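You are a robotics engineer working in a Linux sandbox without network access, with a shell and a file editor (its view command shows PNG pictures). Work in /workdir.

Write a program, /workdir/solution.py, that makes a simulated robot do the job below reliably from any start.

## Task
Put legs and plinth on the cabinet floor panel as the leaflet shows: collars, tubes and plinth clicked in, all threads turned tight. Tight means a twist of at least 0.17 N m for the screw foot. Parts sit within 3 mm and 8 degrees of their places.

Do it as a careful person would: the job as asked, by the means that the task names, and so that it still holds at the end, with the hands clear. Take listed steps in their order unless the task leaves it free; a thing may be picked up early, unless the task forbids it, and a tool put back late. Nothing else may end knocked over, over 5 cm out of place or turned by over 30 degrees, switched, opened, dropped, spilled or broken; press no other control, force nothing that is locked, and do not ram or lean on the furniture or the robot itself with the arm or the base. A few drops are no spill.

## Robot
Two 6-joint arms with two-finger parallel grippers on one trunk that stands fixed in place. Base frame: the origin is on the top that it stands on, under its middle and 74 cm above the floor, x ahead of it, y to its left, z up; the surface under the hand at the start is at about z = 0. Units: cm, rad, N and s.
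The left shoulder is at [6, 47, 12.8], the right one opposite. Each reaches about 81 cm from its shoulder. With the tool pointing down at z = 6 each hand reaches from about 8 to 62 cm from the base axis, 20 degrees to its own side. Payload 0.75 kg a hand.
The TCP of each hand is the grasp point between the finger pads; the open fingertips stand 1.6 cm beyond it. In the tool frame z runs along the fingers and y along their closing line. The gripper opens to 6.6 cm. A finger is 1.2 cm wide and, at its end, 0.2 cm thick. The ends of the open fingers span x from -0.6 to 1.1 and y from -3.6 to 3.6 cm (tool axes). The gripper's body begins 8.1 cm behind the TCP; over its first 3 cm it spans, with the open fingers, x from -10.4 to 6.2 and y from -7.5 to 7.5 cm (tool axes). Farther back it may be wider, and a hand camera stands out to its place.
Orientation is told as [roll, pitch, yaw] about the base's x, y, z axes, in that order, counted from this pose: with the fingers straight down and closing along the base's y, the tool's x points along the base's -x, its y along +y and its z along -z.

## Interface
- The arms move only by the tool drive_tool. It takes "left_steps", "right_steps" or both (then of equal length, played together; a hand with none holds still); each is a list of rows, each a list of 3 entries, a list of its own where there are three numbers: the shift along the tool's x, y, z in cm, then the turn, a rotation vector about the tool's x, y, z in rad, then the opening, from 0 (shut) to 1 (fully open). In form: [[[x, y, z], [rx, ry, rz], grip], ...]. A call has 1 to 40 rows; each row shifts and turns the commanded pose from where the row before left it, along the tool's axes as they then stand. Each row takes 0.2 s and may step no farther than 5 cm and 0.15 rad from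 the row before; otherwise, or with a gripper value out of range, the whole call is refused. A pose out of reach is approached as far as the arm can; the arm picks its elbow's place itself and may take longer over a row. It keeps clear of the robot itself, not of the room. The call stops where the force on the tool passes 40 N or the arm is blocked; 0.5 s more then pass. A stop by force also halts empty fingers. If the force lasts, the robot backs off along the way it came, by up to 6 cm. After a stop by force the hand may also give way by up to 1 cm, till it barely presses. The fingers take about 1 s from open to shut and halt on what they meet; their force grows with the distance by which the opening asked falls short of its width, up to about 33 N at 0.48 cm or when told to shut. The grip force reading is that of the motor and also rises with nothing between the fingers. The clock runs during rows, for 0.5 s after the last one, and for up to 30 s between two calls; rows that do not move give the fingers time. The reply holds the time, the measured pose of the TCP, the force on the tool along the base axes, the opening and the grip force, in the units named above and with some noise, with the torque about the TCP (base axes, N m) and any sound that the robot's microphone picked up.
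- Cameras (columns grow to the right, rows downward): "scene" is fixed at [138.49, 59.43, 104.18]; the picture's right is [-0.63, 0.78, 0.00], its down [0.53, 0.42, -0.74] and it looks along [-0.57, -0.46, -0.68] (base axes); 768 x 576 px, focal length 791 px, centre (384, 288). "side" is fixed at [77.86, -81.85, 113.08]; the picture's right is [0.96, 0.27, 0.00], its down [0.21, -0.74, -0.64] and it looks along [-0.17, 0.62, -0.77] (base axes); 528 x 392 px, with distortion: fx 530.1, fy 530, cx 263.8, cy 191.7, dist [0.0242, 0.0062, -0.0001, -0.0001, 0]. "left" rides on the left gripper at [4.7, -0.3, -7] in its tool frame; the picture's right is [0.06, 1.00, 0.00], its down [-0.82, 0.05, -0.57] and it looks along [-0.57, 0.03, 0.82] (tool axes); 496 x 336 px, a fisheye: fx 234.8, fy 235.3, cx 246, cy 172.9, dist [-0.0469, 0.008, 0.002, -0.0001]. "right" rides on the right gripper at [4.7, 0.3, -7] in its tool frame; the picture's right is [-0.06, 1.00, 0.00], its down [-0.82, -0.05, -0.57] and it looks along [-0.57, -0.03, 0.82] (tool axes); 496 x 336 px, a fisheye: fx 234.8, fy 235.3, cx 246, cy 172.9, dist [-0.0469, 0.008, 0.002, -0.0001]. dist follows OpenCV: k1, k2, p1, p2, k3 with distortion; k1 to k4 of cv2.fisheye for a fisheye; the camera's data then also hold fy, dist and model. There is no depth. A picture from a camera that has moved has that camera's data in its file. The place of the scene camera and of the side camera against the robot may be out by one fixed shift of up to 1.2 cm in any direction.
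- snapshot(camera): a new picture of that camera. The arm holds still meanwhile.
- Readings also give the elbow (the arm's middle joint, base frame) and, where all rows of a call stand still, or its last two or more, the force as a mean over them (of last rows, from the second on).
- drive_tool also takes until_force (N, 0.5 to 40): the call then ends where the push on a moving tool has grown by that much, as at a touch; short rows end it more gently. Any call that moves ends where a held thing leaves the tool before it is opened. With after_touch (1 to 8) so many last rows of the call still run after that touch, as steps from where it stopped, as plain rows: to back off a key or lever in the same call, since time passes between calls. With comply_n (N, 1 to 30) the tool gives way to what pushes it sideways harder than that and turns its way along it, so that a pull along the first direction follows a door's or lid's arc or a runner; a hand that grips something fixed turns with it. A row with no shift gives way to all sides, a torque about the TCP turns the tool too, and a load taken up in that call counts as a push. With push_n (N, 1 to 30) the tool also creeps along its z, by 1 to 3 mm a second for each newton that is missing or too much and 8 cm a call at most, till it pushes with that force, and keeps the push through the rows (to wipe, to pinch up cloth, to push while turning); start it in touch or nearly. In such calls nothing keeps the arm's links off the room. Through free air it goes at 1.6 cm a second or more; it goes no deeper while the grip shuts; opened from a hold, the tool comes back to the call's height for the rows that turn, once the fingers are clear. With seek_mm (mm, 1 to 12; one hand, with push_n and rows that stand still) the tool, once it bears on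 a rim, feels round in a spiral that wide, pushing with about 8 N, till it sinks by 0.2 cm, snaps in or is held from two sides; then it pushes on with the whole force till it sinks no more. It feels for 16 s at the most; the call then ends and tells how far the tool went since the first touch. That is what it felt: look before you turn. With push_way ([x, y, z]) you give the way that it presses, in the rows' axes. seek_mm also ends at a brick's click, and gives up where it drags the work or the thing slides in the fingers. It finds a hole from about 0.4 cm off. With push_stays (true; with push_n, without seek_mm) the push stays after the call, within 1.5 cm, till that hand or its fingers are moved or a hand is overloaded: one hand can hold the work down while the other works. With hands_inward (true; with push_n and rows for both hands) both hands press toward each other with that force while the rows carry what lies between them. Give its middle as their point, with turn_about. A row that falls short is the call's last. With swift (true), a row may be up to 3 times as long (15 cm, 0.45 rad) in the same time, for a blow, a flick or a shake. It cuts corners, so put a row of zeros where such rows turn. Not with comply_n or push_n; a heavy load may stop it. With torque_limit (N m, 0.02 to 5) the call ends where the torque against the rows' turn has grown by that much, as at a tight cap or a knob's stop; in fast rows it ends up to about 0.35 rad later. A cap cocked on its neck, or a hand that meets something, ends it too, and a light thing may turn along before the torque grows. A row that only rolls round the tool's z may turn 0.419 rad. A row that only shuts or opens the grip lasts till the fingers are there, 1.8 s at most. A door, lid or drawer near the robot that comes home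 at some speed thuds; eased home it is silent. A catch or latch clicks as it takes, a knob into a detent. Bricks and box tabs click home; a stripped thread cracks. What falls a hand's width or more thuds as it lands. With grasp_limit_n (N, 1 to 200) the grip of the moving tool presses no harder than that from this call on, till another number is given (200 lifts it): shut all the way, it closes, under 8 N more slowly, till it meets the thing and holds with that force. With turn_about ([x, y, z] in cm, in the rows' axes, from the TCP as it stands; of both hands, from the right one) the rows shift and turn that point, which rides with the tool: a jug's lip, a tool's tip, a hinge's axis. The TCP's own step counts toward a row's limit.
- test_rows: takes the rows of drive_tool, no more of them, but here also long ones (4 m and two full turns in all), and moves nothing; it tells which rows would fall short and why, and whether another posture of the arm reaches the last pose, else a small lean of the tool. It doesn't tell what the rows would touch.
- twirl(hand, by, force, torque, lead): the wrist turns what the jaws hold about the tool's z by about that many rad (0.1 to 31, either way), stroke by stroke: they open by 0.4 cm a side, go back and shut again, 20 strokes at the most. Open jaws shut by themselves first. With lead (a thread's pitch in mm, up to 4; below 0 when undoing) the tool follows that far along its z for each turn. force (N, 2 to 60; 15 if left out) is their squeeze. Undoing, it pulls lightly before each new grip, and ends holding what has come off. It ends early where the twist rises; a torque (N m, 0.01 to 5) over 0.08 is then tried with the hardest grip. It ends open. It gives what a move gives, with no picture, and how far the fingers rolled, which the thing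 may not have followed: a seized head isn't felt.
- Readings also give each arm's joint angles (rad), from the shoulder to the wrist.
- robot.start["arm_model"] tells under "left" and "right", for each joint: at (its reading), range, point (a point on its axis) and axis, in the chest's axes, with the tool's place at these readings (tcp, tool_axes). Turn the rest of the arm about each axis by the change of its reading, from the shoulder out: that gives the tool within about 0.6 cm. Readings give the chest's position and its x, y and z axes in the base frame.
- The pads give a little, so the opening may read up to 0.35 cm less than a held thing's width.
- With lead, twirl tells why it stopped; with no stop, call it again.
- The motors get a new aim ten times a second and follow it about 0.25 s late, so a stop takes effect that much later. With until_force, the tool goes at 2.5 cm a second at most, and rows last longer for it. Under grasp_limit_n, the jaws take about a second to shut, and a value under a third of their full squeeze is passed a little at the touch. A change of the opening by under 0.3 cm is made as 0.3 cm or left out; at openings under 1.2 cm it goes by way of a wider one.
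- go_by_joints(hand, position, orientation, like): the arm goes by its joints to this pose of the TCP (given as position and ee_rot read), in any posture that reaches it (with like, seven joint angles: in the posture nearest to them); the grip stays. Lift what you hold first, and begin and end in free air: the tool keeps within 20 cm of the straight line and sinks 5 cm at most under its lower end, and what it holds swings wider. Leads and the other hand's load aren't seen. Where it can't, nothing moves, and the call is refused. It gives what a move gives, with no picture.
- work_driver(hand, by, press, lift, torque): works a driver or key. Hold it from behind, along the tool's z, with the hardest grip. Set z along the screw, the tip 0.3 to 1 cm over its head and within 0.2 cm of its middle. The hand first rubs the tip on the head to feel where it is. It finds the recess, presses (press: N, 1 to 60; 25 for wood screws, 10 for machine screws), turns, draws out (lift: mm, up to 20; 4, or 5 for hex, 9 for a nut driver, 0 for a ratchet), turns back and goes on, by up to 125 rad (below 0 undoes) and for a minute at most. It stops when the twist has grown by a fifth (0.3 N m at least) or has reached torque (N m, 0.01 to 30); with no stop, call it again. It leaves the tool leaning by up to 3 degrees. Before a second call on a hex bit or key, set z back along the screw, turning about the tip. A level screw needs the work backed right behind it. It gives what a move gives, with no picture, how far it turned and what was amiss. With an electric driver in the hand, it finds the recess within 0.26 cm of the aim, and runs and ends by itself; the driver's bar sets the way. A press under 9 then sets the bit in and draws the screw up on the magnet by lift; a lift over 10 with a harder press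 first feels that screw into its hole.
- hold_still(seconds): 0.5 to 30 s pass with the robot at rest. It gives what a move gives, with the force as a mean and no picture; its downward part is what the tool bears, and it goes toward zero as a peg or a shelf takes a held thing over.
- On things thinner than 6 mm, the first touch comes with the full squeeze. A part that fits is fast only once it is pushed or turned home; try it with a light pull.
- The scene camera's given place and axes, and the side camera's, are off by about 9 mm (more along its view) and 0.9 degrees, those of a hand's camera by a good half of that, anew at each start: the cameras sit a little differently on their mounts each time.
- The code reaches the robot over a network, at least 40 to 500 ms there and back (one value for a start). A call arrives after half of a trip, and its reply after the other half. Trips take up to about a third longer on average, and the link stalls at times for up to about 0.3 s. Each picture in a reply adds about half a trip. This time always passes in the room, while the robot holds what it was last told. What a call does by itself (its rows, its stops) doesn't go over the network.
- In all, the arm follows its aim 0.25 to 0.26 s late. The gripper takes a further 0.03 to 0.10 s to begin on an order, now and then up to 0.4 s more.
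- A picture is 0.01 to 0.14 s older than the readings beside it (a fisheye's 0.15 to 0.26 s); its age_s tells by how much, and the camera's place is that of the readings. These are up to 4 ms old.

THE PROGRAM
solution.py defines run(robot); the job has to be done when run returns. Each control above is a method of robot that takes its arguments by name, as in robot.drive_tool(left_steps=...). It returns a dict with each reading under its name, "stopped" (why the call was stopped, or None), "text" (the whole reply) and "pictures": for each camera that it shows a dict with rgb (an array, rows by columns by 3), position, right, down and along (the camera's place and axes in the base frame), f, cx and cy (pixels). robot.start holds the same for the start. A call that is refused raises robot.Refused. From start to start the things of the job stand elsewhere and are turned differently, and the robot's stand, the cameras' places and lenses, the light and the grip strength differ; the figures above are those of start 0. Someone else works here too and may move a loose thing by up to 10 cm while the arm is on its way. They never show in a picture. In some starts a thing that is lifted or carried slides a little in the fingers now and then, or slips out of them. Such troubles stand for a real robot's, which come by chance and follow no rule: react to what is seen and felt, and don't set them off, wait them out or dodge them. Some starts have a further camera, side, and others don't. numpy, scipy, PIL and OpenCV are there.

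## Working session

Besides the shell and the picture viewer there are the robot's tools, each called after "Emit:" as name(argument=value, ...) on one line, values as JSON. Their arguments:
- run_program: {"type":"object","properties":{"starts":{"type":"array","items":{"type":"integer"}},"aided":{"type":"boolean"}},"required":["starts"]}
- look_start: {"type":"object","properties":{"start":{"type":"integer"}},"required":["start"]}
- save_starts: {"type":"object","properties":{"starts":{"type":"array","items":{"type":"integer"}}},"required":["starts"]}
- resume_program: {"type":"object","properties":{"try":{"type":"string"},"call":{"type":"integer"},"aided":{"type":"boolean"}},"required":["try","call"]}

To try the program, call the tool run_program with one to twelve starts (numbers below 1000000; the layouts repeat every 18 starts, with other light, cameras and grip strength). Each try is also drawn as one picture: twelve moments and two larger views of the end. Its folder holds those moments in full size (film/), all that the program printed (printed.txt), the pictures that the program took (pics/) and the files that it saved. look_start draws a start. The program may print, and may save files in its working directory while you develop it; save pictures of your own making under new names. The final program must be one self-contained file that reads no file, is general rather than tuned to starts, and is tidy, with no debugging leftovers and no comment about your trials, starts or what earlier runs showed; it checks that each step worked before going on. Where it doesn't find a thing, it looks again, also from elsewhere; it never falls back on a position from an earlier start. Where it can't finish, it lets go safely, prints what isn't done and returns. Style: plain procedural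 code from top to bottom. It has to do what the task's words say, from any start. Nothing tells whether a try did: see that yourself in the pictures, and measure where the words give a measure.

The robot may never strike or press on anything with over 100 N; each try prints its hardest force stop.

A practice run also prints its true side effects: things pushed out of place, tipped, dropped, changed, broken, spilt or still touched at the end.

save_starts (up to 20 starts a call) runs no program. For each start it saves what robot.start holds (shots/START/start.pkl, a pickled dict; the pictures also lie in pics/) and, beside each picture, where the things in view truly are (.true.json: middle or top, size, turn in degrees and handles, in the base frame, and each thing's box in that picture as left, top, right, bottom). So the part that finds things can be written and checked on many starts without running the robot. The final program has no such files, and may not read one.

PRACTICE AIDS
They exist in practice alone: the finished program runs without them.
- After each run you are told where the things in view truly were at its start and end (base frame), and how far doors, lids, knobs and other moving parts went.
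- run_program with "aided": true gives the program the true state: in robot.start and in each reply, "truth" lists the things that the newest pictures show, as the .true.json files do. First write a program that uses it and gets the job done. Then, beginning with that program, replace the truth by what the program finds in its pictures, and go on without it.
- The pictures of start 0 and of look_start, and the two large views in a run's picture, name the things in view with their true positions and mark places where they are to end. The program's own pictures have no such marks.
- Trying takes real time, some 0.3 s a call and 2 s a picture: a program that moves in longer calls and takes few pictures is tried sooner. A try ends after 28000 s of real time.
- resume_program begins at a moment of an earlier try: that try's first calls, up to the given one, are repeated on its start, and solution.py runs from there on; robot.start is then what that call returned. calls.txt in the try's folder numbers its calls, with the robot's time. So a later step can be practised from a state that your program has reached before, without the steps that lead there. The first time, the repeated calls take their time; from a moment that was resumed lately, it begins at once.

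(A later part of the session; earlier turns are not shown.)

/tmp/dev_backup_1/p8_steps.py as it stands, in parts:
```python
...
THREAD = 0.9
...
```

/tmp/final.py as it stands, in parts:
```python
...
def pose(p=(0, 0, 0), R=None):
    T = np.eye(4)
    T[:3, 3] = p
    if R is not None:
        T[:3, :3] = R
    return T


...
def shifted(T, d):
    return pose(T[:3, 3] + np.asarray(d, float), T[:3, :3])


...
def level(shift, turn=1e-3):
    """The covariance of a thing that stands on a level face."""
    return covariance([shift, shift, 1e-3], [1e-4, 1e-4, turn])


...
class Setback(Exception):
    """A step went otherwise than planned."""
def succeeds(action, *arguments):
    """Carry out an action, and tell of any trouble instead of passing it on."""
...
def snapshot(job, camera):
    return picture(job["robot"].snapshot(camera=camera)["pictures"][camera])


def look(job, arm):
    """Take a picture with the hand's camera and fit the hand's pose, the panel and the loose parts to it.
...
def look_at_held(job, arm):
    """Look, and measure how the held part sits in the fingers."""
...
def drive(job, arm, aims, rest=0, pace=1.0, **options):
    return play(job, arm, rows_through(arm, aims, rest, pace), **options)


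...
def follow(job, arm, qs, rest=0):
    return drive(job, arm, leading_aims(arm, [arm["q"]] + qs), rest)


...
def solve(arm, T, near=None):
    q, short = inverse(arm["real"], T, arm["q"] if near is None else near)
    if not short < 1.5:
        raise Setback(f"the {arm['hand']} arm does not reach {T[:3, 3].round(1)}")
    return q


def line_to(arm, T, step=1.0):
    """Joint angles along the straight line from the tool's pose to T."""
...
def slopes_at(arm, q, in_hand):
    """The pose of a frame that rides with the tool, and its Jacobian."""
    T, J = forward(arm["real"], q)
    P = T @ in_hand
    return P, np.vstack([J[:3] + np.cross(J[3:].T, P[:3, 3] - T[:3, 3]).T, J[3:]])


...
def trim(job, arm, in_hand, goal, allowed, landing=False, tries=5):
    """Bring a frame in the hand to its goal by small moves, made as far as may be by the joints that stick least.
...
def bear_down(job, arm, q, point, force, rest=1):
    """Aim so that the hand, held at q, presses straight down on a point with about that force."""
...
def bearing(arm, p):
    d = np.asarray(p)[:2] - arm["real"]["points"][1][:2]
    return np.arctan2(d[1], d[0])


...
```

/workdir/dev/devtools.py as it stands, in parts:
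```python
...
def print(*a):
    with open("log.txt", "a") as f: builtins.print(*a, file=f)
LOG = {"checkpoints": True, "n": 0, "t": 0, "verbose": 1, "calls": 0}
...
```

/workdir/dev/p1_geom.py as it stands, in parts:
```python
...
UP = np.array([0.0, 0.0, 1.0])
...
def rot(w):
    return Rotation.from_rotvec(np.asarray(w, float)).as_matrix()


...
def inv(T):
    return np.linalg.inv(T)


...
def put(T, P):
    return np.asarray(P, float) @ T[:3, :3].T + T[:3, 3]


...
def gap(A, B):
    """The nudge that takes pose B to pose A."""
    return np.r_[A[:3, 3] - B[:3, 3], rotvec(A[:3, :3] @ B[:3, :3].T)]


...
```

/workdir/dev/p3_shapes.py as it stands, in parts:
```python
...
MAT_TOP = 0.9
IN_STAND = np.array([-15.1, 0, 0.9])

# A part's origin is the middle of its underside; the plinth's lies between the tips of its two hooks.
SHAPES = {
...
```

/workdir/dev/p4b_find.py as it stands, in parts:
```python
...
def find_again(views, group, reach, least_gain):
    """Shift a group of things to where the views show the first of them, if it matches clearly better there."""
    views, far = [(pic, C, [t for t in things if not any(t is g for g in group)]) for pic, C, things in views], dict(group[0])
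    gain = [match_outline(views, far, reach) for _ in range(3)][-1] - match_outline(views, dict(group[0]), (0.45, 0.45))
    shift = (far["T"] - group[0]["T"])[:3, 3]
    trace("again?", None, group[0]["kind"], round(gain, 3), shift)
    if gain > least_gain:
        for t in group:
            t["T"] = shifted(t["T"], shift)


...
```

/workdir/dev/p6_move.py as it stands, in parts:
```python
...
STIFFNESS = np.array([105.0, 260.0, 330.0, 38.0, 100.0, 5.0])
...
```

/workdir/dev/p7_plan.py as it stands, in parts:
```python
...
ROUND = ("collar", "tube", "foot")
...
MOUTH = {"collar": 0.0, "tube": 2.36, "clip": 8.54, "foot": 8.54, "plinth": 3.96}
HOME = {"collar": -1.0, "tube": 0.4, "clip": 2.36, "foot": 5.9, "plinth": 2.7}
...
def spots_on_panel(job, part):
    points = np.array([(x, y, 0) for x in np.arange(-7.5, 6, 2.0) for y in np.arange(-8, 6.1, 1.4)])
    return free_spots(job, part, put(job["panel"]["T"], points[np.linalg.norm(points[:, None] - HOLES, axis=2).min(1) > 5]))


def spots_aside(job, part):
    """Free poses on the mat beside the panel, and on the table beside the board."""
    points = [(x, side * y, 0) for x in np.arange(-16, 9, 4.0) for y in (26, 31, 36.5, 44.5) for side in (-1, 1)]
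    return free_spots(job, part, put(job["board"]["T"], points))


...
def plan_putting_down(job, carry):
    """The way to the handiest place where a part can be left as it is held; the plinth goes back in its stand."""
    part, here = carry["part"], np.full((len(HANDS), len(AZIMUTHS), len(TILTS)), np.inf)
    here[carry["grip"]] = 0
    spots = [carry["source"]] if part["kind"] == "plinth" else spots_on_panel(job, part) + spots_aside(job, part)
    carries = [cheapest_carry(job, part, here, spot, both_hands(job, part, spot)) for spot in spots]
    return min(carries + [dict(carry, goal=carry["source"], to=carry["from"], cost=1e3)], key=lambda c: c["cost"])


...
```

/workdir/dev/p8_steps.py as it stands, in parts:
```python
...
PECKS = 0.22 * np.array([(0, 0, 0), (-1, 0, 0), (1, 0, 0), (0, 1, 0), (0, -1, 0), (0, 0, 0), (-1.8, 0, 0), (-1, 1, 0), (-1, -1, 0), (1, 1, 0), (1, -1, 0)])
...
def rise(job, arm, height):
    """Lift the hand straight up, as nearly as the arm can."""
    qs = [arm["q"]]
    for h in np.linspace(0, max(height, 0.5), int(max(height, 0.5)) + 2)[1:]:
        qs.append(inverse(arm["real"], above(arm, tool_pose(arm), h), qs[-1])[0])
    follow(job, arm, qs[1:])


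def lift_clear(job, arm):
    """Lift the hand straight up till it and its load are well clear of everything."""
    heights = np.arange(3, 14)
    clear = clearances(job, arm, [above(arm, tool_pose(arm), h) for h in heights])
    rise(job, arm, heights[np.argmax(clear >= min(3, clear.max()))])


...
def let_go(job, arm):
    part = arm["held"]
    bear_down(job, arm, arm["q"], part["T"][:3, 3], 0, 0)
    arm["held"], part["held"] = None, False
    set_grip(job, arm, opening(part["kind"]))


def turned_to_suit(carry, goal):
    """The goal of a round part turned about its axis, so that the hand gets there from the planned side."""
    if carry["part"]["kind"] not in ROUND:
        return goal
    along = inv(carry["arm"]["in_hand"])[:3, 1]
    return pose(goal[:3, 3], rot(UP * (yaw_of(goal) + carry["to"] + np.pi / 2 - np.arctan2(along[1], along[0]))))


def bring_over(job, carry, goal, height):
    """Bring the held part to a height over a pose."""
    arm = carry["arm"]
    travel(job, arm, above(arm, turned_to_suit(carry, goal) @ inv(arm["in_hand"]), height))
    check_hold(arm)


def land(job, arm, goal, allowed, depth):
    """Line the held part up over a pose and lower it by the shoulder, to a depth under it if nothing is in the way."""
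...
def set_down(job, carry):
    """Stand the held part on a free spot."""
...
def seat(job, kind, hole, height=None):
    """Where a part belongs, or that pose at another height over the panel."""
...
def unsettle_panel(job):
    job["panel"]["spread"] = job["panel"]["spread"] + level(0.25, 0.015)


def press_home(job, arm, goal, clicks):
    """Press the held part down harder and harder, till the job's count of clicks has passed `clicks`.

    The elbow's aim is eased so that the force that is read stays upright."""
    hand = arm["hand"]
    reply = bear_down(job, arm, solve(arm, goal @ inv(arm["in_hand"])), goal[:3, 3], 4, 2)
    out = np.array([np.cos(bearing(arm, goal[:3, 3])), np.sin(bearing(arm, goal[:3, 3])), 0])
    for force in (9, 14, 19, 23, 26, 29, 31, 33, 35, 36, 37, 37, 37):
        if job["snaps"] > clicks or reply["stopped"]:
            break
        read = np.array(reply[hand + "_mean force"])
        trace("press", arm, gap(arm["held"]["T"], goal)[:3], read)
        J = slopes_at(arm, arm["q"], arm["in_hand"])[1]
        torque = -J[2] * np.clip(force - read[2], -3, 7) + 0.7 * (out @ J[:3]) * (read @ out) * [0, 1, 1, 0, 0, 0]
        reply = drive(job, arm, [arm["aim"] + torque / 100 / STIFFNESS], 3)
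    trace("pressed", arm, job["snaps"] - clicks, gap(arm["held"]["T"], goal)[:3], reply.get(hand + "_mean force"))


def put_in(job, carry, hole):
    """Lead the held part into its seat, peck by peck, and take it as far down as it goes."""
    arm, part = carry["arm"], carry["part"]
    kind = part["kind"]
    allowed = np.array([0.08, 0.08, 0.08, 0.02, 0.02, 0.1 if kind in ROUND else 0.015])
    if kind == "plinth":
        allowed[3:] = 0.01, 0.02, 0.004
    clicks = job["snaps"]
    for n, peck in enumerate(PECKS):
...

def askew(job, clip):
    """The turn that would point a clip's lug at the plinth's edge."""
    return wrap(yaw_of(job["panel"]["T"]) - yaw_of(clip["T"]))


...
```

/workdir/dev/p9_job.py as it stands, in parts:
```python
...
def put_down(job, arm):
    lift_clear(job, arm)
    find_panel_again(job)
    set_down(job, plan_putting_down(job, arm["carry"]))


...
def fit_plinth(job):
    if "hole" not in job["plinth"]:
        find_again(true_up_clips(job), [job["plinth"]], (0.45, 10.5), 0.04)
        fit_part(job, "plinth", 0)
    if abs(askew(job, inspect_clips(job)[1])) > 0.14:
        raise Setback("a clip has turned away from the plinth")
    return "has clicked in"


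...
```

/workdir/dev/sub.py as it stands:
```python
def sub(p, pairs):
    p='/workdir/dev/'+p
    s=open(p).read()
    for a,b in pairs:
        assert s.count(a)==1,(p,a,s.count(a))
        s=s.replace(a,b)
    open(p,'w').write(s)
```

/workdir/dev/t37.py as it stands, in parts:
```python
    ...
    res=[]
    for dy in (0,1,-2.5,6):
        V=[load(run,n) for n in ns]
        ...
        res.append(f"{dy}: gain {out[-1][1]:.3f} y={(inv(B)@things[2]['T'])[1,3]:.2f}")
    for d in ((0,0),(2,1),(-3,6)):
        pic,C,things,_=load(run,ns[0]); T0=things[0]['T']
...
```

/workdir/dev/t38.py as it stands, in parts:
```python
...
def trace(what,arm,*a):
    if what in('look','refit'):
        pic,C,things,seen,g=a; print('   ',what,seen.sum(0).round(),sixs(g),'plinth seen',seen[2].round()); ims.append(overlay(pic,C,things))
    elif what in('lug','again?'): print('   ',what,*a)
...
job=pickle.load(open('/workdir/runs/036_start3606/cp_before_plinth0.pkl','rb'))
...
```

```bash
cd /workdir; python3 - <<'E'
import sys; sys.path.insert(0,'dev')
from sub import sub
s=open('dev/p8_steps.py').read()
a=s.index('def put_in('); b=s.index('def askew(')
new='''def press_plinth(job, arm, clicks):
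    """Press the hooked-in plinth home. It swings lengthwise with its clips and clicks only near the middle, so try to either side."""
    plinth = arm["held"]
    for aside in (0, 0.3, -0.3, 0.6, -0.6):
        goal = plinth["T"] @ pose([0, put(inv(plinth["T"]) @ job["panel"]["T"], [0, aside, 0])[1], 0])
        trim(job, arm, arm["in_hand"], goal, np.array([0.1, 0.1, 0.2, 0.02, 0.02, 0.02]), tries=4)
        press_home(job, arm, goal, clicks)
        if job["snaps"] > clicks:
            return
    raise Setback("the plinth does not click in")


def goes_in(job, arm, entry, peck):
    """Lower the held part on the mouth of a seat, a peck aside, and tell whether it has gone in."""
    part = arm["held"]
    turns = [0.01, 0.02, 0.004] if part["kind"] == "plinth" else [0.02, 0.02, 0.1 if part["kind"] in ROUND else 0.015]
    land(job, arm, shifted(entry, rot(UP * bearing(arm, entry[:3, 3])) @ peck), np.r_[0.08, 0.08, 0.08, turns], 0.6)
    unsettle_panel(job)
    for _ in range(2):
        if part["T"][2, 3] > entry[2, 3] - 0.45:
            drive(job, arm, [arm["aim"] - 0.04 * slopes_at(arm, arm["q"], arm["in_hand"])[1][2] / STIFFNESS], 2)
            trace("pushed", arm, gap(part["T"], entry))
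    return part["T"][2, 3] < entry[2, 3] - 0.42


def back_out(job, arm, entry):
    bear_down(job, arm, arm["q"], entry[:3, 3], 0, 0)
    rise(job, arm, entry[2, 3] + 1.5 - arm["held"]["T"][2, 3])


def put_in(job, carry, hole):
    """Lead the held part into its seat, peck by peck, and take it as far down as it goes."""
    arm, part = carry["arm"], carry["part"]
    kind, clicks = part["kind"], job["snaps"]
    for n, peck in enumerate(PECKS):
        bring_over(job, carry, seat(job, kind, hole, MOUTH[kind]), 2 if n else 3)
        if peck.any():
            look(job, arm)
        else:
            look_at_held(job, arm)
        trace("checkpoint", arm, job, f"{kind}{hole}_{n}", carry)
        entry = turned_to_suit(carry, seat(job, kind, hole, MOUTH[kind]))
        if goes_in(job, arm, entry, peck):
            goal = turned_to_suit(carry, seat(job, kind, hole, HOME[kind] + THREAD * (kind == "foot")))
            follow(job, arm, line_to(arm, goal @ inv(arm["in_hand"]), 0.5), 1)
            trace("lowered", arm, gap(part["T"], goal))
            if kind in ("clip", "foot"):
                bear_down(job, arm, solve(arm, goal @ inv(arm["in_hand"])), goal[:3, 3], 2)
                trace("lowered", arm, gap(part["T"], goal))
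                if part["T"][2, 3] < goal[2, 3] + 0.35:
                    return goal
            elif kind == "plinth" and part["T"][2, 3] < goal[2, 3] + 0.45:
                press_plinth(job, arm, clicks)
            else:
                press_home(job, arm, goal, clicks)
        if job["snaps"] > clicks and kind not in ("clip", "foot"):
            return turned_to_suit(carry, seat(job, kind, hole))
        back_out(job, arm, entry)
    raise Setback(f"a {kind} does not go into its seat")


def put_back_plinth(job, carry):
    """Lead the held plinth back into the slots of its stand."""
    arm, entry = carry["arm"], shifted(carry["source"], SLOT_DEPTH * UP)
    for peck in PECKS:
        bring_over(job, carry, entry, 2)
        succeeds(look if peck.any() else look_at_held, job, arm)
        if goes_in(job, arm, entry, 0.7 * peck):
            follow(job, arm, line_to(arm, carry["source"] @ inv(arm["in_hand"]), 0.5), 1)
            trace("lowered", arm, gap(carry["part"]["T"], carry["source"]))
            let_go(job, arm)
            carry["part"]["T"], carry["part"]["spread"] = carry["source"], level(0.2, 0.005)
            return lift_clear(job, arm)
        back_out(job, arm, entry)
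    raise Setback("the plinth does not go back into its stand")


'''
open('dev/p8_steps.py','w').write(s[:a]+new+s[b:])
sub('p8_steps.py',[('''    trace("pressed", arm, job["snaps"] - clicks, gap(arm["held"]["T"], goal)[:3], reply.get(hand + "_mean force"))
''','''    trace("pressed", arm, job["snaps"] - clicks, gap(arm["held"]["T"], goal)[:3], reply.get(hand + "_mean force"))
    bear_down(job, arm, arm["q"], goal[:3, 3], 0)
'''),
("till the job's count of clicks has passed `clicks`.","till the job's count of clicks has passed `clicks`, and ease off.")])
sub('p3_shapes.py',[('''IN_STAND = np.array([-15.1, 0, 0.9])
''','''IN_STAND = np.array([-15.1, 0, 0.9])
SLOT_DEPTH = 2.2
''')])
sub('p7_plan.py',[('''    """The way to the handiest place where a part can be left as it is held; the plinth goes back in its stand."""''','''    """The way to the handiest place where a part can be left as it is held."""'''),
('''    spots = [carry["source"]] if part["kind"] == "plinth" else spots_on_panel(job, part) + spots_aside(job, part)
''','''    spots = spots_on_panel(job, part) + spots_aside(job, part)
''')])
sub('p9_job.py',[('''    set_down(job, plan_putting_down(job, arm["carry"]))
''','''    if arm["held"] is job["plinth"]:
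        put_back_plinth(job, arm["carry"])
    else:
        set_down(job, plan_putting_down(job, arm["carry"]))
'''),('(0.45, 10.5), 0.04)','(0.45, 10.5), 0.02)')])
sub('p4b_find.py',[('dict(group[0]), (0.45, 0.45))','dict(group[0]), (0.15, 0.15))')])
E
cat > dev/e20.py <<'E'
_clear = get_clear
def get_clear(job):
    truth_moved(job, "plinth"); _clear(job); truth_moved(job, "plinth")
def truth_moved(job, only=""):
    r = job["robot"].snapshot(camera="scene")
    LOG["n"] += 1; cv2.imwrite(f"ov/{LOG['n']:03d}_setback.jpg", r["pictures"]["scene"]["rgb"][..., ::-1])
    print("   TRUTH", "; ".join(f"{t['name'].split()[-1]} {t['centre']} y{t['yaw']:.0f}" + (f" TILT {t['tilt']}" if t["tilt"] else "") for t in r.get("truth", []) if only in t["name"]))
STEPS = [(k, h) for k in ("collar", "tube", "clip") for h in (0, 2)] + [("plinth", 0)]
FAULT = {"back": 2}
_run, _put_in, _press = run, put_in, press_home
def press_home(job, arm, goal, clicks):
    if arm["held"] is job["plinth"]: truth_moved(job, "")
    _press(job, arm, goal, clicks)
def put_in(job, carry, hole):
    if carry["part"] is job["plinth"]:
        arm = carry["arm"]
        if FAULT["back"]:
            FAULT["back"] -= 1
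            bring_over(job, carry, seat(job, "plinth", 0, MOUTH["plinth"]), 3)
            raise Setback("FAULT")
        arm["as_taken"] = arm["as_taken"] @ pose([0, FAULT.pop("dy", 0), 0])
    return _put_in(job, carry, hole)
def run(robot):
    FAULT["dy"] = [0.45, -0.45, 0.65, -0.65][int(round(robot.start["left_position"][0] * 100)) % 4]
    print("MODE", FAULT); _run(robot)
E
dev/build.sh dev/e20.py; cd dev; sed -i 's/,0.04)/,0.02)/; s/for dy in (0,1,-2.5,6)/for dy in (0,0.4,-0.4,-0.7)/; s/for d in ((0,0),(2,1),(-3,6))/for d in ((0,0),)/' t37.py;  (python3 t37.py 0 > /tmp/a.txt 2>&1 &) ; python3 t37.py 1 > /tmp/b.txt 2>&1; sleep 10; cat /tmp/a.txt /tmp/b.txt; python3 t38.py | grep again
```

```text
1 | 0: gain -0.008 y=0.03 | 0.4: gain 0.028 y=0.13 | -0.4: gain 0.125 y=0.08 | -0.7: gain 0.083 y=0.08 | P(0, 0): 0.04 [0. 0.] 4s
11 | 0: gain -0.015 y=0.03 | 0.4: gain 0.016 y=0.43 | -0.4: gain 0.117 y=0.08 | -0.7: gain 0.085 y=0.08 | P(0, 0): -0.00 [0. 0.] 4s
16 | 0: gain 0.207 y=-0.02 | 0.4: gain 0.217 y=0.08 | -0.4: gain 0.207 y=0.03 | -0.7: gain 0.204 y=0.03 | P(0, 0): 0.00 [0. 0.] 5s
21 | 0: gain 0.000 y=-0.01 | 0.4: gain 0.066 y=-0.06 | -0.4: gain 0.064 y=-0.11 | -0.7: gain 0.090 y=-0.11 | P(0, 0): -0.00 [0. 0.] 5s
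10 | 0: gain -0.006 y=0.02 | 0.4: gain 0.043 y=0.12 | -0.4: gain 0.133 y=0.07 | -0.7: gain 0.116 y=0.07 | P(0, 0): -0.00 [0. 0.] 5s
15 | 0: gain -0.011 y=-0.02 | 0.4: gain 0.076 y=-0.07 | -0.4: gain 0.040 y=-0.12 | -0.7: gain 0.089 y=-0.12 | P(0, 0): -0.00 [0. 0.] 5s
19 | 0: gain 0.193 y=0.15 | 0.4: gain 0.193 y=0.25 | -0.4: gain 0.182 y=0.05 | -0.7: gain 0.180 y=0.05 | P(0, 0): 0.00 [0. 0.] 5s
22 | 0: gain -0.002 y=0.03 | 0.4: gain 0.068 y=-0.02 | -0.4: gain 0.056 y=-0.07 | -0.7: gain 0.047 y=-0.07 | P(0, 0): 0.01 [0. 0.] 5s
    again? plinth 0.078 [0.01 0.75 0.  ]
```

Emit:
run_program(starts=[3606,3600,3605,3615,1,14], aided=true)

```text
start 3606: the program ran to its end; ended at 873 s after 475 calls; force stops 1, the hardest at 40 N; side effects: none; picture: runs/038_start3606/film.png
truly, at the start (base frame, cm): plinth clip middle [63.5, 31.7, 1.7], turned 90.0 degrees; plinth clip middle [63.5, 40.7, 1.7], turned 90.0 degrees; leg collar middle [66.7, -20.5, 2.6], turned 90.0 degrees; leg tube middle [66.7, -29.5, 5.0], turned 90.0 degrees; screw foot middle [52.5, 31.7, 3.0], turned 90.0 degrees; leg collar middle [58.9, -29.5, 2.6], turned 90.0 degrees; leg tube middle [58.9, -20.5, 5.0], turned 90.0 degrees; screw foot middle [43.8, 31.7, 3.0], turned 90.0 degrees; leg collar middle [51.1, -20.5, 2.6], turned 90.0 degrees; leg tube middle [51.1, -29.5, 5.0], turned 90.0 degrees; screw foot middle [52.5, 40.7, 3.0], turned 90.0 degrees; leg collar middle [43.3, -29.5, 2.6], turned 90.0 degrees; leg tube middle [43.3, -20.5, 5.0], turned 90.0 degrees; screw foot middle [43.8, 40.7, 3.0], turned 90.0 degrees; plinth middle [42.9, 5.5, 5.5], turned 90.0 degrees; leg leaflet middle [17.9, 5.1, 13.3], turned 88.0 degrees
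truly, at the end (base frame, cm): plinth clip middle [54.7, -8.1, 5.9], turned 91.0 degrees; plinth clip middle [54.6, 18.9, 5.9], turned 91.0 degrees; leg collar middle [55.6, 18.9, 3.4], turned 142.0 degrees; leg tube middle [55.6, -8.1, 7.2], turned 111.0 degrees; screw foot middle [52.5, 31.7, 3.0], turned 90.0 degrees; leg collar middle [58.9, -29.5, 2.6], turned 90.0 degrees; leg tube middle [55.6, 18.9, 7.2], turned 172.0 degrees; screw foot middle [43.8, 31.7, 3.0], turned 90.0 degrees; leg collar middle [51.1, -20.5, 2.6], turned 90.0 degrees; leg tube middle [51.1, -29.5, 5.0], turned 90.0 degrees; screw foot middle [52.5, 40.7, 3.0], turned 90.0 degrees; leg collar middle [55.6, -8.1, 3.4], turned 104.0 degrees; leg tube middle [43.3, -20.5, 5.0], turned 90.0 degrees; screw foot middle [43.8, 40.7, 3.0], turned 90.0 degrees; plinth middle [51.0, 5.5, 7.3], turned 91.0 degrees; grey kit board middle [55.0, 5.5, 1.6], turned 90.0 degrees

start 3600: the program ran to its end; ended at 898 s after 516 calls; force stops 1, the hardest at 40 N; side effects: none; picture: runs/038_start3600/film.png
truly, at the start (base frame, cm): plinth clip middle [63.5, 31.7, 1.7], turned 90.0 degrees; plinth clip middle [63.5, 40.7, 1.7], turned 90.0 degrees; leg collar middle [66.7, -20.5, 2.6], turned 90.0 degrees; leg tube middle [66.7, -29.5, 5.0], turned 90.0 degrees; screw foot middle [52.5, 31.7, 3.0], turned 90.0 degrees; leg collar middle [58.9, -29.5, 2.6], turned 90.0 degrees; leg tube middle [58.9, -20.5, 5.0], turned 90.0 degrees; screw foot middle [43.8, 31.7, 3.0], turned 90.0 degrees; leg collar middle [51.1, -20.5, 2.6], turned 90.0 degrees; leg tube middle [51.1, -29.5, 5.0], turned 90.0 degrees; screw foot middle [52.5, 40.7, 3.0], turned 90.0 degrees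; leg collar middle [43.3, -29.5, 2.6], turned 90.0 degrees; leg tube middle [43.3, -20.5, 5.0], turned 90.0 degrees; screw foot middle [43.8, 40.7, 3.0], turned 90.0 degrees; plinth middle [42.9, 5.5, 5.5], turned 90.0 degrees; leg leaflet middle [20.3, 3.0, 13.3], turned 78.0 degrees
truly, at the end (base frame, cm): plinth clip middle [54.6, -8.1, 5.9], turned 90.0 degrees; plinth clip middle [54.6, 18.9, 5.9], turned 89.0 degrees; leg collar middle [55.7, 18.9, 3.4], turned 134.0 degrees; leg tube middle [55.5, -8.1, 7.2], turned 111.0 degrees; screw foot middle [52.5, 31.6, 3.0], turned 90.0 degrees; leg collar middle [58.9, -29.6, 2.6], turned 90.0 degrees; leg tube middle [55.7, 18.9, 7.2], turned 136.0 degrees; screw foot middle [43.8, 31.6, 3.0], turned 90.0 degrees; leg collar middle [51.1, -20.6, 2.6], turned 90.0 degrees; leg tube middle [51.1, -29.6, 5.0], turned 90.0 degrees; screw foot middle [52.5, 40.6, 3.0], turned 90.0 degrees; leg collar middle [55.5, -8.1, 3.4], turned 104.0 degrees; leg tube middle [43.3, -20.6, 5.0], turned 90.0 degrees; screw foot middle [43.8, 40.6, 3.0], turned 90.0 degrees; plinth middle [51.0, 5.4, 7.3], turned 90.0 degrees; grey kit board middle [55.0, 5.4, 1.6], turned 90.0 degrees

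start 3605: the program ran to its end; ended at 1122 s after 645 calls; force stops 5, the hardest at 40 N; side effects: none; picture: runs/038_start3605/film.png
truly, at the start (base frame, cm): plinth clip middle [63.5, 31.7, 1.7], turned 90.0 degrees; plinth clip middle [63.5, 40.7, 1.7], turned 90.0 degrees; leg collar middle [66.7, -20.5, 2.6], turned 90.0 degrees; leg tube middle [66.7, -29.5, 5.0], turned 90.0 degrees; screw foot middle [52.5, 31.7, 3.0], turned 90.0 degrees; leg collar middle [58.9, -29.5, 2.6], turned 90.0 degrees; leg tube middle [58.9, -20.5, 5.0], turned 90.0 degrees; screw foot middle [43.8, 31.7, 3.0], turned 90.0 degrees; leg collar middle [51.1, -20.5, 2.6], turned 90.0 degrees; leg tube middle [51.1, -29.5, 5.0], turned 90.0 degrees; screw foot middle [52.5, 40.7, 3.0], turned 90.0 degrees; leg collar middle [43.3, -29.5, 2.6], turned 90.0 degrees; leg tube middle [43.3, -20.5, 5.0], turned 90.0 degrees; screw foot middle [43.8, 40.7, 3.0], turned 90.0 degrees; plinth middle [42.9, 5.5, 5.5], turned 90.0 degrees; leg leaflet middle [17.6, 2.4, 13.3], turned 88.0 degrees
truly, at the end (base frame, cm): plinth clip middle [54.9, -8.5, 5.9], turned 91.0 degrees; plinth clip middle [54.2, 18.5, 5.9], turned 92.0 degrees; leg collar middle [55.3, 18.5, 3.4], turned 172.0 degrees; leg tube middle [55.9, -8.4, 7.2], turned 115.0 degrees; screw foot middle [52.5, 31.7, 3.0], turned 90.0 degrees; leg collar middle [58.9, -29.5, 2.6], turned 90.0 degrees; leg tube middle [55.3, 18.5, 7.2], turned 166.0 degrees; screw foot middle [43.8, 31.7, 3.0], turned 90.0 degrees; leg collar middle [51.1, -20.5, 2.6], turned 90.0 degrees; leg tube middle [51.1, -29.5, 5.0], turned 90.0 degrees; screw foot middle [52.5, 40.7, 3.0], turned 90.0 degrees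; leg collar middle [55.9, -8.4, 3.4], turned 106.0 degrees; leg tube middle [43.3, -20.5, 5.0], turned 90.0 degrees; screw foot middle [43.8, 40.7, 3.0], turned 90.0 degrees; plinth middle [51.0, 5.0, 7.3], turned 92.0 degrees; grey kit board middle [55.0, 5.5, 1.6], turned 90.0 degrees

start 3615: the program ran to its end; ended at 978 s after 533 calls; force stops 0; side effects: none; picture: runs/038_start3615/film.png
truly, at the start (base frame, cm): plinth clip middle [63.5, 31.7, 1.7], turned 90.0 degrees; plinth clip middle [63.5, 40.7, 1.7], turned 90.0 degrees; leg collar middle [66.7, -20.5, 2.6], turned 90.0 degrees; leg tube middle [66.7, -29.5, 5.0], turned 90.0 degrees; screw foot middle [52.5, 31.7, 3.0], turned 90.0 degrees; leg collar middle [58.9, -29.5, 2.6], turned 90.0 degrees; leg tube middle [58.9, -20.5, 5.0], turned 90.0 degrees; screw foot middle [43.8, 31.7, 3.0], turned 90.0 degrees; leg collar middle [51.1, -20.5, 2.6], turned 90.0 degrees; leg tube middle [51.1, -29.5, 5.0], turned 90.0 degrees; screw foot middle [52.5, 40.7, 3.0], turned 90.0 degrees; leg collar middle [43.3, -29.5, 2.6], turned 90.0 degrees; leg tube middle [43.3, -20.5, 5.0], turned 90.0 degrees; screw foot middle [43.8, 40.7, 3.0], turned 90.0 degrees; plinth middle [42.9, 5.5, 5.5], turned 90.0 degrees; leg leaflet middle [20.5, 8.5, 13.3], turned 82.0 degrees
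truly, at the end (base frame, cm): plinth clip middle [54.5, -8.1, 5.9], turned 88.0 degrees; plinth clip middle [54.8, 18.9, 5.9], turned 88.0 degrees; leg collar middle [55.7, 18.9, 3.4], turned 149.0 degrees; leg tube middle [55.5, -8.1, 7.2], turned 112.0 degrees; screw foot middle [52.5, 31.7, 3.0], turned 90.0 degrees; leg collar middle [58.9, -29.5, 2.6], turned 90.0 degrees; leg tube middle [43.1, -31.3, 5.0], turned 90.0 degrees; screw foot middle [43.8, 31.7, 3.0], turned 90.0 degrees; leg collar middle [51.1, -20.5, 2.6], turned 90.0 degrees; leg tube middle [51.1, -29.5, 5.0], turned 90.0 degrees; screw foot middle [52.5, 40.7, 3.0], turned 90.0 degrees; leg collar middle [55.5, -8.1, 3.4], turned 89.0 degrees; leg tube middle [55.7, 18.9, 7.2], turned 131.0 degrees; screw foot middle [43.8, 40.7, 3.0], turned 90.0 degrees; plinth middle [43.3, 5.3, 7.0], turned 90.0 degrees; leg leaflet middle [20.5, 8.5, 13.3], turned 82.0 degrees

start 1: the program ran to its end; ended at 946 s after 538 calls; force stops 1, the hardest at 40 N; side effects: none; picture: runs/038_start1/film.png
truly, at the start (base frame, cm): plinth clip middle [63.5, 31.7, 1.7], turned 90.0 degrees; plinth clip middle [63.5, 40.7, 1.7], turned 90.0 degrees; leg collar middle [66.7, -20.5, 2.6], turned 90.0 degrees; leg tube middle [66.7, -29.5, 5.0], turned 90.0 degrees; screw foot middle [52.5, 31.7, 3.0], turned 90.0 degrees; leg collar middle [58.9, -29.5, 2.6], turned 90.0 degrees; leg tube middle [58.9, -20.5, 5.0], turned 90.0 degrees; screw foot middle [43.8, 31.7, 3.0], turned 90.0 degrees; leg collar middle [51.1, -20.5, 2.6], turned 90.0 degrees; leg tube middle [51.1, -29.5, 5.0], turned 90.0 degrees; screw foot middle [52.5, 40.7, 3.0], turned 90.0 degrees; leg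 collar middle [43.3, -29.5, 2.6], turned 90.0 degrees; leg tube middle [43.3, -20.5, 5.0], turned 90.0 degrees; screw foot middle [43.8, 40.7, 3.0], turned 90.0 degrees; plinth middle [42.9, 5.5, 5.5], turned 90.0 degrees; leg leaflet middle [22.1, 3.2, 13.3], turned 86.0 degrees
truly, at the end (base frame, cm): plinth clip middle [54.3, -7.4, 5.9], turned 90.0 degrees; plinth clip middle [54.6, 19.6, 5.9], turned 91.0 degrees; leg collar middle [66.7, -20.5, 2.6], turned 90.0 degrees; leg tube middle [55.2, -7.4, 7.2], turned 113.0 degrees; screw foot middle [52.5, 31.7, 3.0], turned 90.0 degrees; leg collar middle [55.2, -7.4, 3.4], turned 112.0 degrees; leg tube middle [55.6, 19.6, 7.2], turned 153.0 degrees; screw foot middle [43.8, 31.7, 3.0], turned 90.0 degrees; leg collar middle [51.1, -20.5, 2.6], turned 90.0 degrees; leg tube middle [59.0, -38.9, 4.1], turned 75.0 degrees; screw foot middle [52.5, 40.7, 3.0], turned 90.0 degrees; leg collar middle [55.6, 19.6, 3.4], turned 88.0 degrees; leg tube middle [43.3, -20.5, 5.0], turned 90.0 degrees; screw foot middle [43.8, 40.7, 3.0], turned 90.0 degrees; plinth middle [50.8, 6.2, 7.3], turned 90.0 degrees; grey kit board middle [55.0, 5.5, 1.6], turned 90.0 degrees

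start 14: the program ran to its end; ended at 1402 s after 764 calls; force stops 5, the hardest at 44 N; side effects: none; picture: runs/038_start14/film.png
truly, at the start (base frame, cm): plinth clip middle [63.5, 31.7, 1.7], turned 90.0 degrees; plinth clip middle [63.5, 40.7, 1.7], turned 90.0 degrees; leg collar middle [66.7, -20.5, 2.6], turned 90.0 degrees; leg tube middle [66.7, -29.5, 5.0], turned 90.0 degrees; screw foot middle [52.5, 31.7, 3.0], turned 90.0 degrees; leg collar middle [58.9, -29.5, 2.6], turned 90.0 degrees; leg tube middle [58.9, -20.5, 5.0], turned 90.0 degrees; screw foot middle [43.8, 31.7, 3.0], turned 90.0 degrees; leg collar middle [51.1, -20.5, 2.6], turned 90.0 degrees; leg tube middle [51.1, -29.5, 5.0], turned 90.0 degrees; screw foot middle [52.5, 40.7, 3.0], turned 90.0 degrees; leg collar middle [43.3, -29.5, 2.6], turned 90.0 degrees; leg tube middle [43.3, -20.5, 5.0], turned 90.0 degrees; screw foot middle [43.8, 40.7, 3.0], turned 90.0 degrees; plinth middle [42.9, 5.5, 5.5], turned 90.0 degrees; leg leaflet middle [20.9, 8.6, 13.3], turned 88.0 degrees
truly, at the end (base frame, cm): plinth clip middle [54.3, -8.3, 5.9], turned 89.0 degrees; plinth clip middle [53.7, 18.7, 5.9], turned 90.0 degrees; leg collar middle [54.8, 18.7, 3.4], turned 144.0 degrees; leg tube middle [55.2, -8.3, 7.2], turned 113.0 degrees; screw foot middle [52.5, 31.6, 3.0], turned 90.0 degrees; leg collar middle [58.9, -29.6, 2.6], turned 90.0 degrees; leg tube middle [54.8, 18.7, 7.2], turned -179.0 degrees; screw foot middle [43.8, 31.6, 3.0], turned 90.0 degrees; leg collar middle [51.1, -20.6, 2.6], turned 90.0 degrees; leg tube middle [51.1, -29.6, 5.0], turned 90.0 degrees; screw foot middle [52.5, 40.6, 3.0], turned 90.0 degrees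; leg collar middle [55.2, -8.3, 3.4], turned 106.0 degrees; leg tube middle [43.3, -20.6, 5.0], turned 90.0 degrees; screw foot middle [43.8, 40.6, 3.0], turned 90.0 degrees; plinth middle [50.4, 5.2, 7.3], turned 92.0 degrees; leg leaflet middle [20.9, 8.6, 13.3], turned 88.0 degrees
```

```bash
cd /workdir; for r in runs/038_start*; do echo "== $r $(head -1 $r/log.txt)"; sed -n '/CARRY.*plinth/,$p' $r/log.txt | grep -E "CARRY|Setback|landed|lowered|pressed|again. plinth|Not done|fitted|TRUTH" | python3 -c "
import sys,re
o=[]
for l in sys.stdin:
    l=l.strip()
    if 'TRUTH' in l:
        p=re.search(r'plinth \[.*?\] y-?\d+( TILT \S+)?',l); o.append('T:'+','.join(re.findall(r'clip \[.*?\] y(-?\d+)',l))+' '+(p[0][7:] if p else ''))
    elif l.startswith('CARRY'): o.append('\nCARRY '+l.split()[3])
    elif l.startswith(('landed','lowered')):
        v=[float(x) for x in l.split('[')[1].strip(']').split()]; o.append(l[:3]+f'({v[0]*10:.1f},{v[1]*10:.1f},{v[2]*10:.0f})')
    elif l.startswith('pressed'): o.append('P'+l.split()[1]+re.findall(r'\[.*?\]',l)[0])
    else: o.append(l)
print(' '.join(o))"; done
```

```text
== runs/038_start1 MODE {'back': 2, 'dy': 0.45}

CARRY plinth Setback: FAULT. T:90,90 [50.8, 6.1, 11.3] y89 TILT 1 lan(-0.4,-2.1,-4) low(0.7,-6.2,15) T:90,90 [42.9, 5.6, 5.5] y90 again? plinth -0.006 [0.   0.15 0.  ] 
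CARRY plinth Setback: FAULT. T:90,90 [50.8, 6.3, 11.3] y89 TILT 1 lan(-1.3,0.9,-0) lan(0.2,-0.2,0) lan(0.3,-0.2,-10) low(1.1,0.9,-0) T:90,90 [42.9, 5.6, 5.5] y90 again? plinth 0.035 [-0.15  0.15 -0.  ] 
CARRY plinth lan(-0.4,-0.3,-10) low(-0.2,0.7,-1) T:97,97 [50.7, 5.7, 7.3] y89 TILT 1; P0[-0.01  0.25 -0.04] T:97,97 [50.8, 5.7, 7.5] y90 P1[ 0.03  0.67 -0.01] T:90,91 [50.8, 6.2, 7.3] y90 T:90,91 [50.8, 6.2, 7.3] y90 Legs and plinth are fitted.
== runs/038_start14 MODE {'back': 2, 'dy': 0.65}

CARRY plinth Setback: FAULT. T:90,90 [50.6, 5.6, 11.2] y90 TILT 1 lan(1.5,2.6,-10) low(1.6,1.6,-0) T:90,90 [42.9, 5.4, 5.5] y90 again? plinth 0.008 [-0.15  0.   -0.  ] 
CARRY plinth Setback: FAULT. T:90,90 [50.8, 5.4, 11.3] y90 TILT 1 lan(-0.4,3.3,-3) lan(-0.7,0.6,-3) lan(-0.8,-0.4,-3) lan(-0.4,-0.0,-3) lan(-0.8,0.3,-3) lan(1.5,2.0,-1) lan(0.2,-1.2,-1) lan(0.1,0.5,-2) lan(0.1,-0.6,-2) lan(2.4,0.1,-2) lan(0.4,-0.7,-2) Setback: the plinth does not go back into its stand. T:90,90 [43.0, 5.1, 5.5] y90 again? plinth 0.01 [-0.15  0.   -0.  ] 
CARRY plinth lan(-0.8,-2.3,-3) lan(1.1,2.0,-11) low(1.1,1.6,-2) T:99,98 [50.9, 4.7, 7.3] y90 P0[-0.    0.14  0.  ] T:99,97 [50.9, 4.7, 7.3] y90 P0[-0.01  0.25  0.02] T:111,108 [51.0, 4.2, 8.0] y90 TILT 1; P0[-0.01  0.6  -0.28] T:107,104 [50.9, 4.6, 7.4] y90 P0[-0.17  0.16 -0.04] T:125,122 [51.0, 3.2, 7.3] y91 P0[-0.07  0.33  0.06] Setback: the plinth does not click in. T:128,122 [51.0, 3.2, 7.3] y92 lan(-0.3,-0.4,-2) lan(-1.6,1.7,-1) lan(-0.5,0.4,-2) low(6.1,4.1,15) T:146,122 [43.3, 5.1, 7.0] y90 TILT 8 
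CARRY clip 
CARRY clip 
CARRY clip again? plinth -0.0 [0. 0. 0.] 
CARRY plinth lan(0.3,0.8,-10) low(0.8,1.1,1) T:91,91 [50.3, 5.1, 7.5] y91 P1[ 0.    0.23 -0.25] T:89,90 [50.4, 5.2, 7.3] y92 T:89,90 [50.4, 5.2, 7.3] y92 Legs and plinth are fitted.
== runs/038_start3600 MODE {'back': 2, 'dy': 0.65}

CARRY plinth Setback: FAULT. T:90,90 [51.0, 5.4, 11.3] y90 TILT 2 lan(0.2,0.1,-1) lan(-0.8,0.4,-3) low(5.1,5.0,14) T:90,90 [42.9, 5.2, 5.5] y90 again? plinth -0.0 [0. 0. 0.] 
CARRY plinth Setback: FAULT. T:90,90 [51.1, 5.4, 11.1] y90 TILT 1 lan(0.2,-0.0,-0) lan(0.1,-0.7,-0) lan(-0.9,0.7,-0) lan(-1.8,-2.7,-1) lan(1.6,0.5,-1) lan(-0.5,0.6,-12) low(0.2,0.1,1) T:90,90 [43.0, 5.1, 5.5] y90 again? plinth -0.0 [0. 0. 0.] 
CARRY plinth lan(0.7,0.4,-10) low(-0.3,0.4,0) T:98,99 [51.0, 4.8, 7.3] y90 P0[ 0.    0.06 -0.04] T:97,97 [51.1, 5.0, 7.6] y89 P1[-0.18  0.58 -0.23] T:90,89 [51.0, 5.4, 7.3] y90 T:90,89 [51.0, 5.4, 7.3] y90 Legs and plinth are fitted.
== runs/038_start3605 MODE {'back': 2, 'dy': 0.45}

CARRY plinth Setback: FAULT. T:90,90 [50.7, 5.7, 11.3] y90 lan(0.6,-1.8,-4) low(1.7,-6.4,15) T:90,90 [42.9, 5.7, 5.5] y90 again? plinth 0.0 [0. 0. 0.] 
CARRY plinth Setback: FAULT. T:90,90 [50.7, 5.6, 11.1] y90 TILT 1 lan(-1.1,-0.2,-2) lan(1.1,0.0,-4) low(2.9,-2.3,16) T:90,90 [43.3, 6.0, 7.0] y90 TILT 8 again? plinth -0.007 [0.15 0.   0.  ] 
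CARRY plinth Setback: the left hand's picture does not match the kit. T:90,90 [43.3, 6.0, 7.0] y90 TILT 8 T:90,90 [42.8, 6.3, 5.5] y90 again? plinth 0.052 [-0.01  0.75 -0.  ] 
CARRY plinth lan(-0.2,0.9,-11) low(-0.1,0.3,-0) T:98,97 [50.8, 5.0, 7.3] y90 P0[-0.03  0.16 -0.05] T:98,97 [50.8, 5.0, 7.6] y90 P0[-0.02  0.34 -0.32] T:104,103 [51.0, 4.4, 7.5] y91 TILT 1; P0[-0.02  0.61 -0.11] T:102,102 [51.0, 4.7, 7.4] y91 P0[-0.1   0.2  -0.16] T:108,108 [51.1, 3.8, 7.5] y91 TILT 1; P0[ 0.17  0.49 -0.17] Setback: the plinth does not click in. T:115,111 [51.3, 3.7, 7.3] y92 lan(1.9,-2.1,-3) low(2.3,-7.7,16) T:115,112 [42.8, 6.1, 5.5] y90 
CARRY clip 
CARRY clip again? plinth -0.0 [0. 0. 0.] 
CARRY plinth lan(0.0,0.3,-11) low(1.2,0.6,1) T:91,92 [51.0, 4.9, 7.4] y92 P1[-0.03  0.13 -0.17] T:91,92 [51.0, 5.0, 7.3] y92 T:91,92 [51.0, 5.0, 7.3] y92 Legs and plinth are fitted.
== runs/038_start3606 MODE {'back': 2, 'dy': 0.65}

CARRY plinth Setback: FAULT. T:89,89 [50.9, 5.8, 11.2] y90 TILT 1 lan(-0.2,-0.5,-1) lan(0.8,0.1,-0) lan(-0.3,1.4,-0) lan(0.4,1.1,-1) low(8.5,6.5,15) T:89,89 [42.9, 5.6, 5.5] y90 again? plinth 0.0 [0. 0. 0.] 
CARRY plinth Setback: FAULT. T:89,89 [50.8, 5.7, 11.2] y90 lan(0.2,0.5,-0) lan(-1.8,-0.4,-0) lan(0.3,-0.0,-10) low(0.6,1.5,-0) T:89,89 [42.9, 5.8, 5.5] y90 again? plinth -0.0 [0. 0. 0.] 
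CARRY plinth lan(-0.5,1.0,-13) low(0.3,0.3,-0) T:98,97 [50.9, 4.9, 7.3] y90 P0[-0.04  0.17 -0.02] T:97,97 [51.0, 4.9, 7.7] y90 P1[-0.04  0.67 -0.44] T:91,91 [51.0, 5.5, 7.3] y91 T:91,91 [51.0, 5.5, 7.3] y91 Legs and plinth are fitted.
== runs/038_start3615 MODE {'back': 2, 'dy': -0.45}

CARRY plinth Setback: FAULT. T:88,90 [51.0, 5.4, 11.4] y90 TILT 1 lan(-1.3,1.8,-12) low(-0.2,0.3,0) T:91,90 [43.0, 5.5, 5.5] y90 again? plinth 0.0 [0. 0. 0.] 
CARRY plinth Setback: FAULT. T:91,90 [51.0, 5.4, 11.2] y90 TILT 1 lan(1.4,0.1,-0) lan(0.7,-1.4,-1) lan(1.2,-0.2,-0) lan(0.1,0.2,-1) lan(1.5,-0.2,-0) lan(0.7,-1.6,-0) lan(-1.1,-2.9,-4) low(-0.3,-5.3,15) T:88,85 [43.3, 5.3, 7.0] y90 TILT 8 
CARRY clip again? plinth -0.003 [0.15 0.   0.  ] 
CARRY plinth Setback: the left hand's picture does not match the kit. T:88,88 [43.3, 5.3, 7.0] y90 TILT 8 T:88,88 [43.3, 5.3, 7.0] y90 TILT 8 again? plinth -0.0 [0. 0. 0.] 
CARRY plinth Setback: a plinth is not where it was seen. T:88,88 [43.3, 5.3, 7.0] y90 TILT 8 T:88,88 [43.3, 5.3, 7.0] y90 TILT 8 again? plinth -0.007 [-0.    0.15  0.  ] 
CARRY plinth Setback: a plinth is not where it was seen. T:88,88 [43.3, 5.3, 7.0] y90 TILT 8 T:88,88 [43.3, 5.3, 7.0] y90 TILT 8 T:88,88 [43.3, 5.3, 7.0] y90 TILT 8 T:88,88 [43.3, 5.3, 7.0] y90 TILT 8 Not done: plinth.
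```

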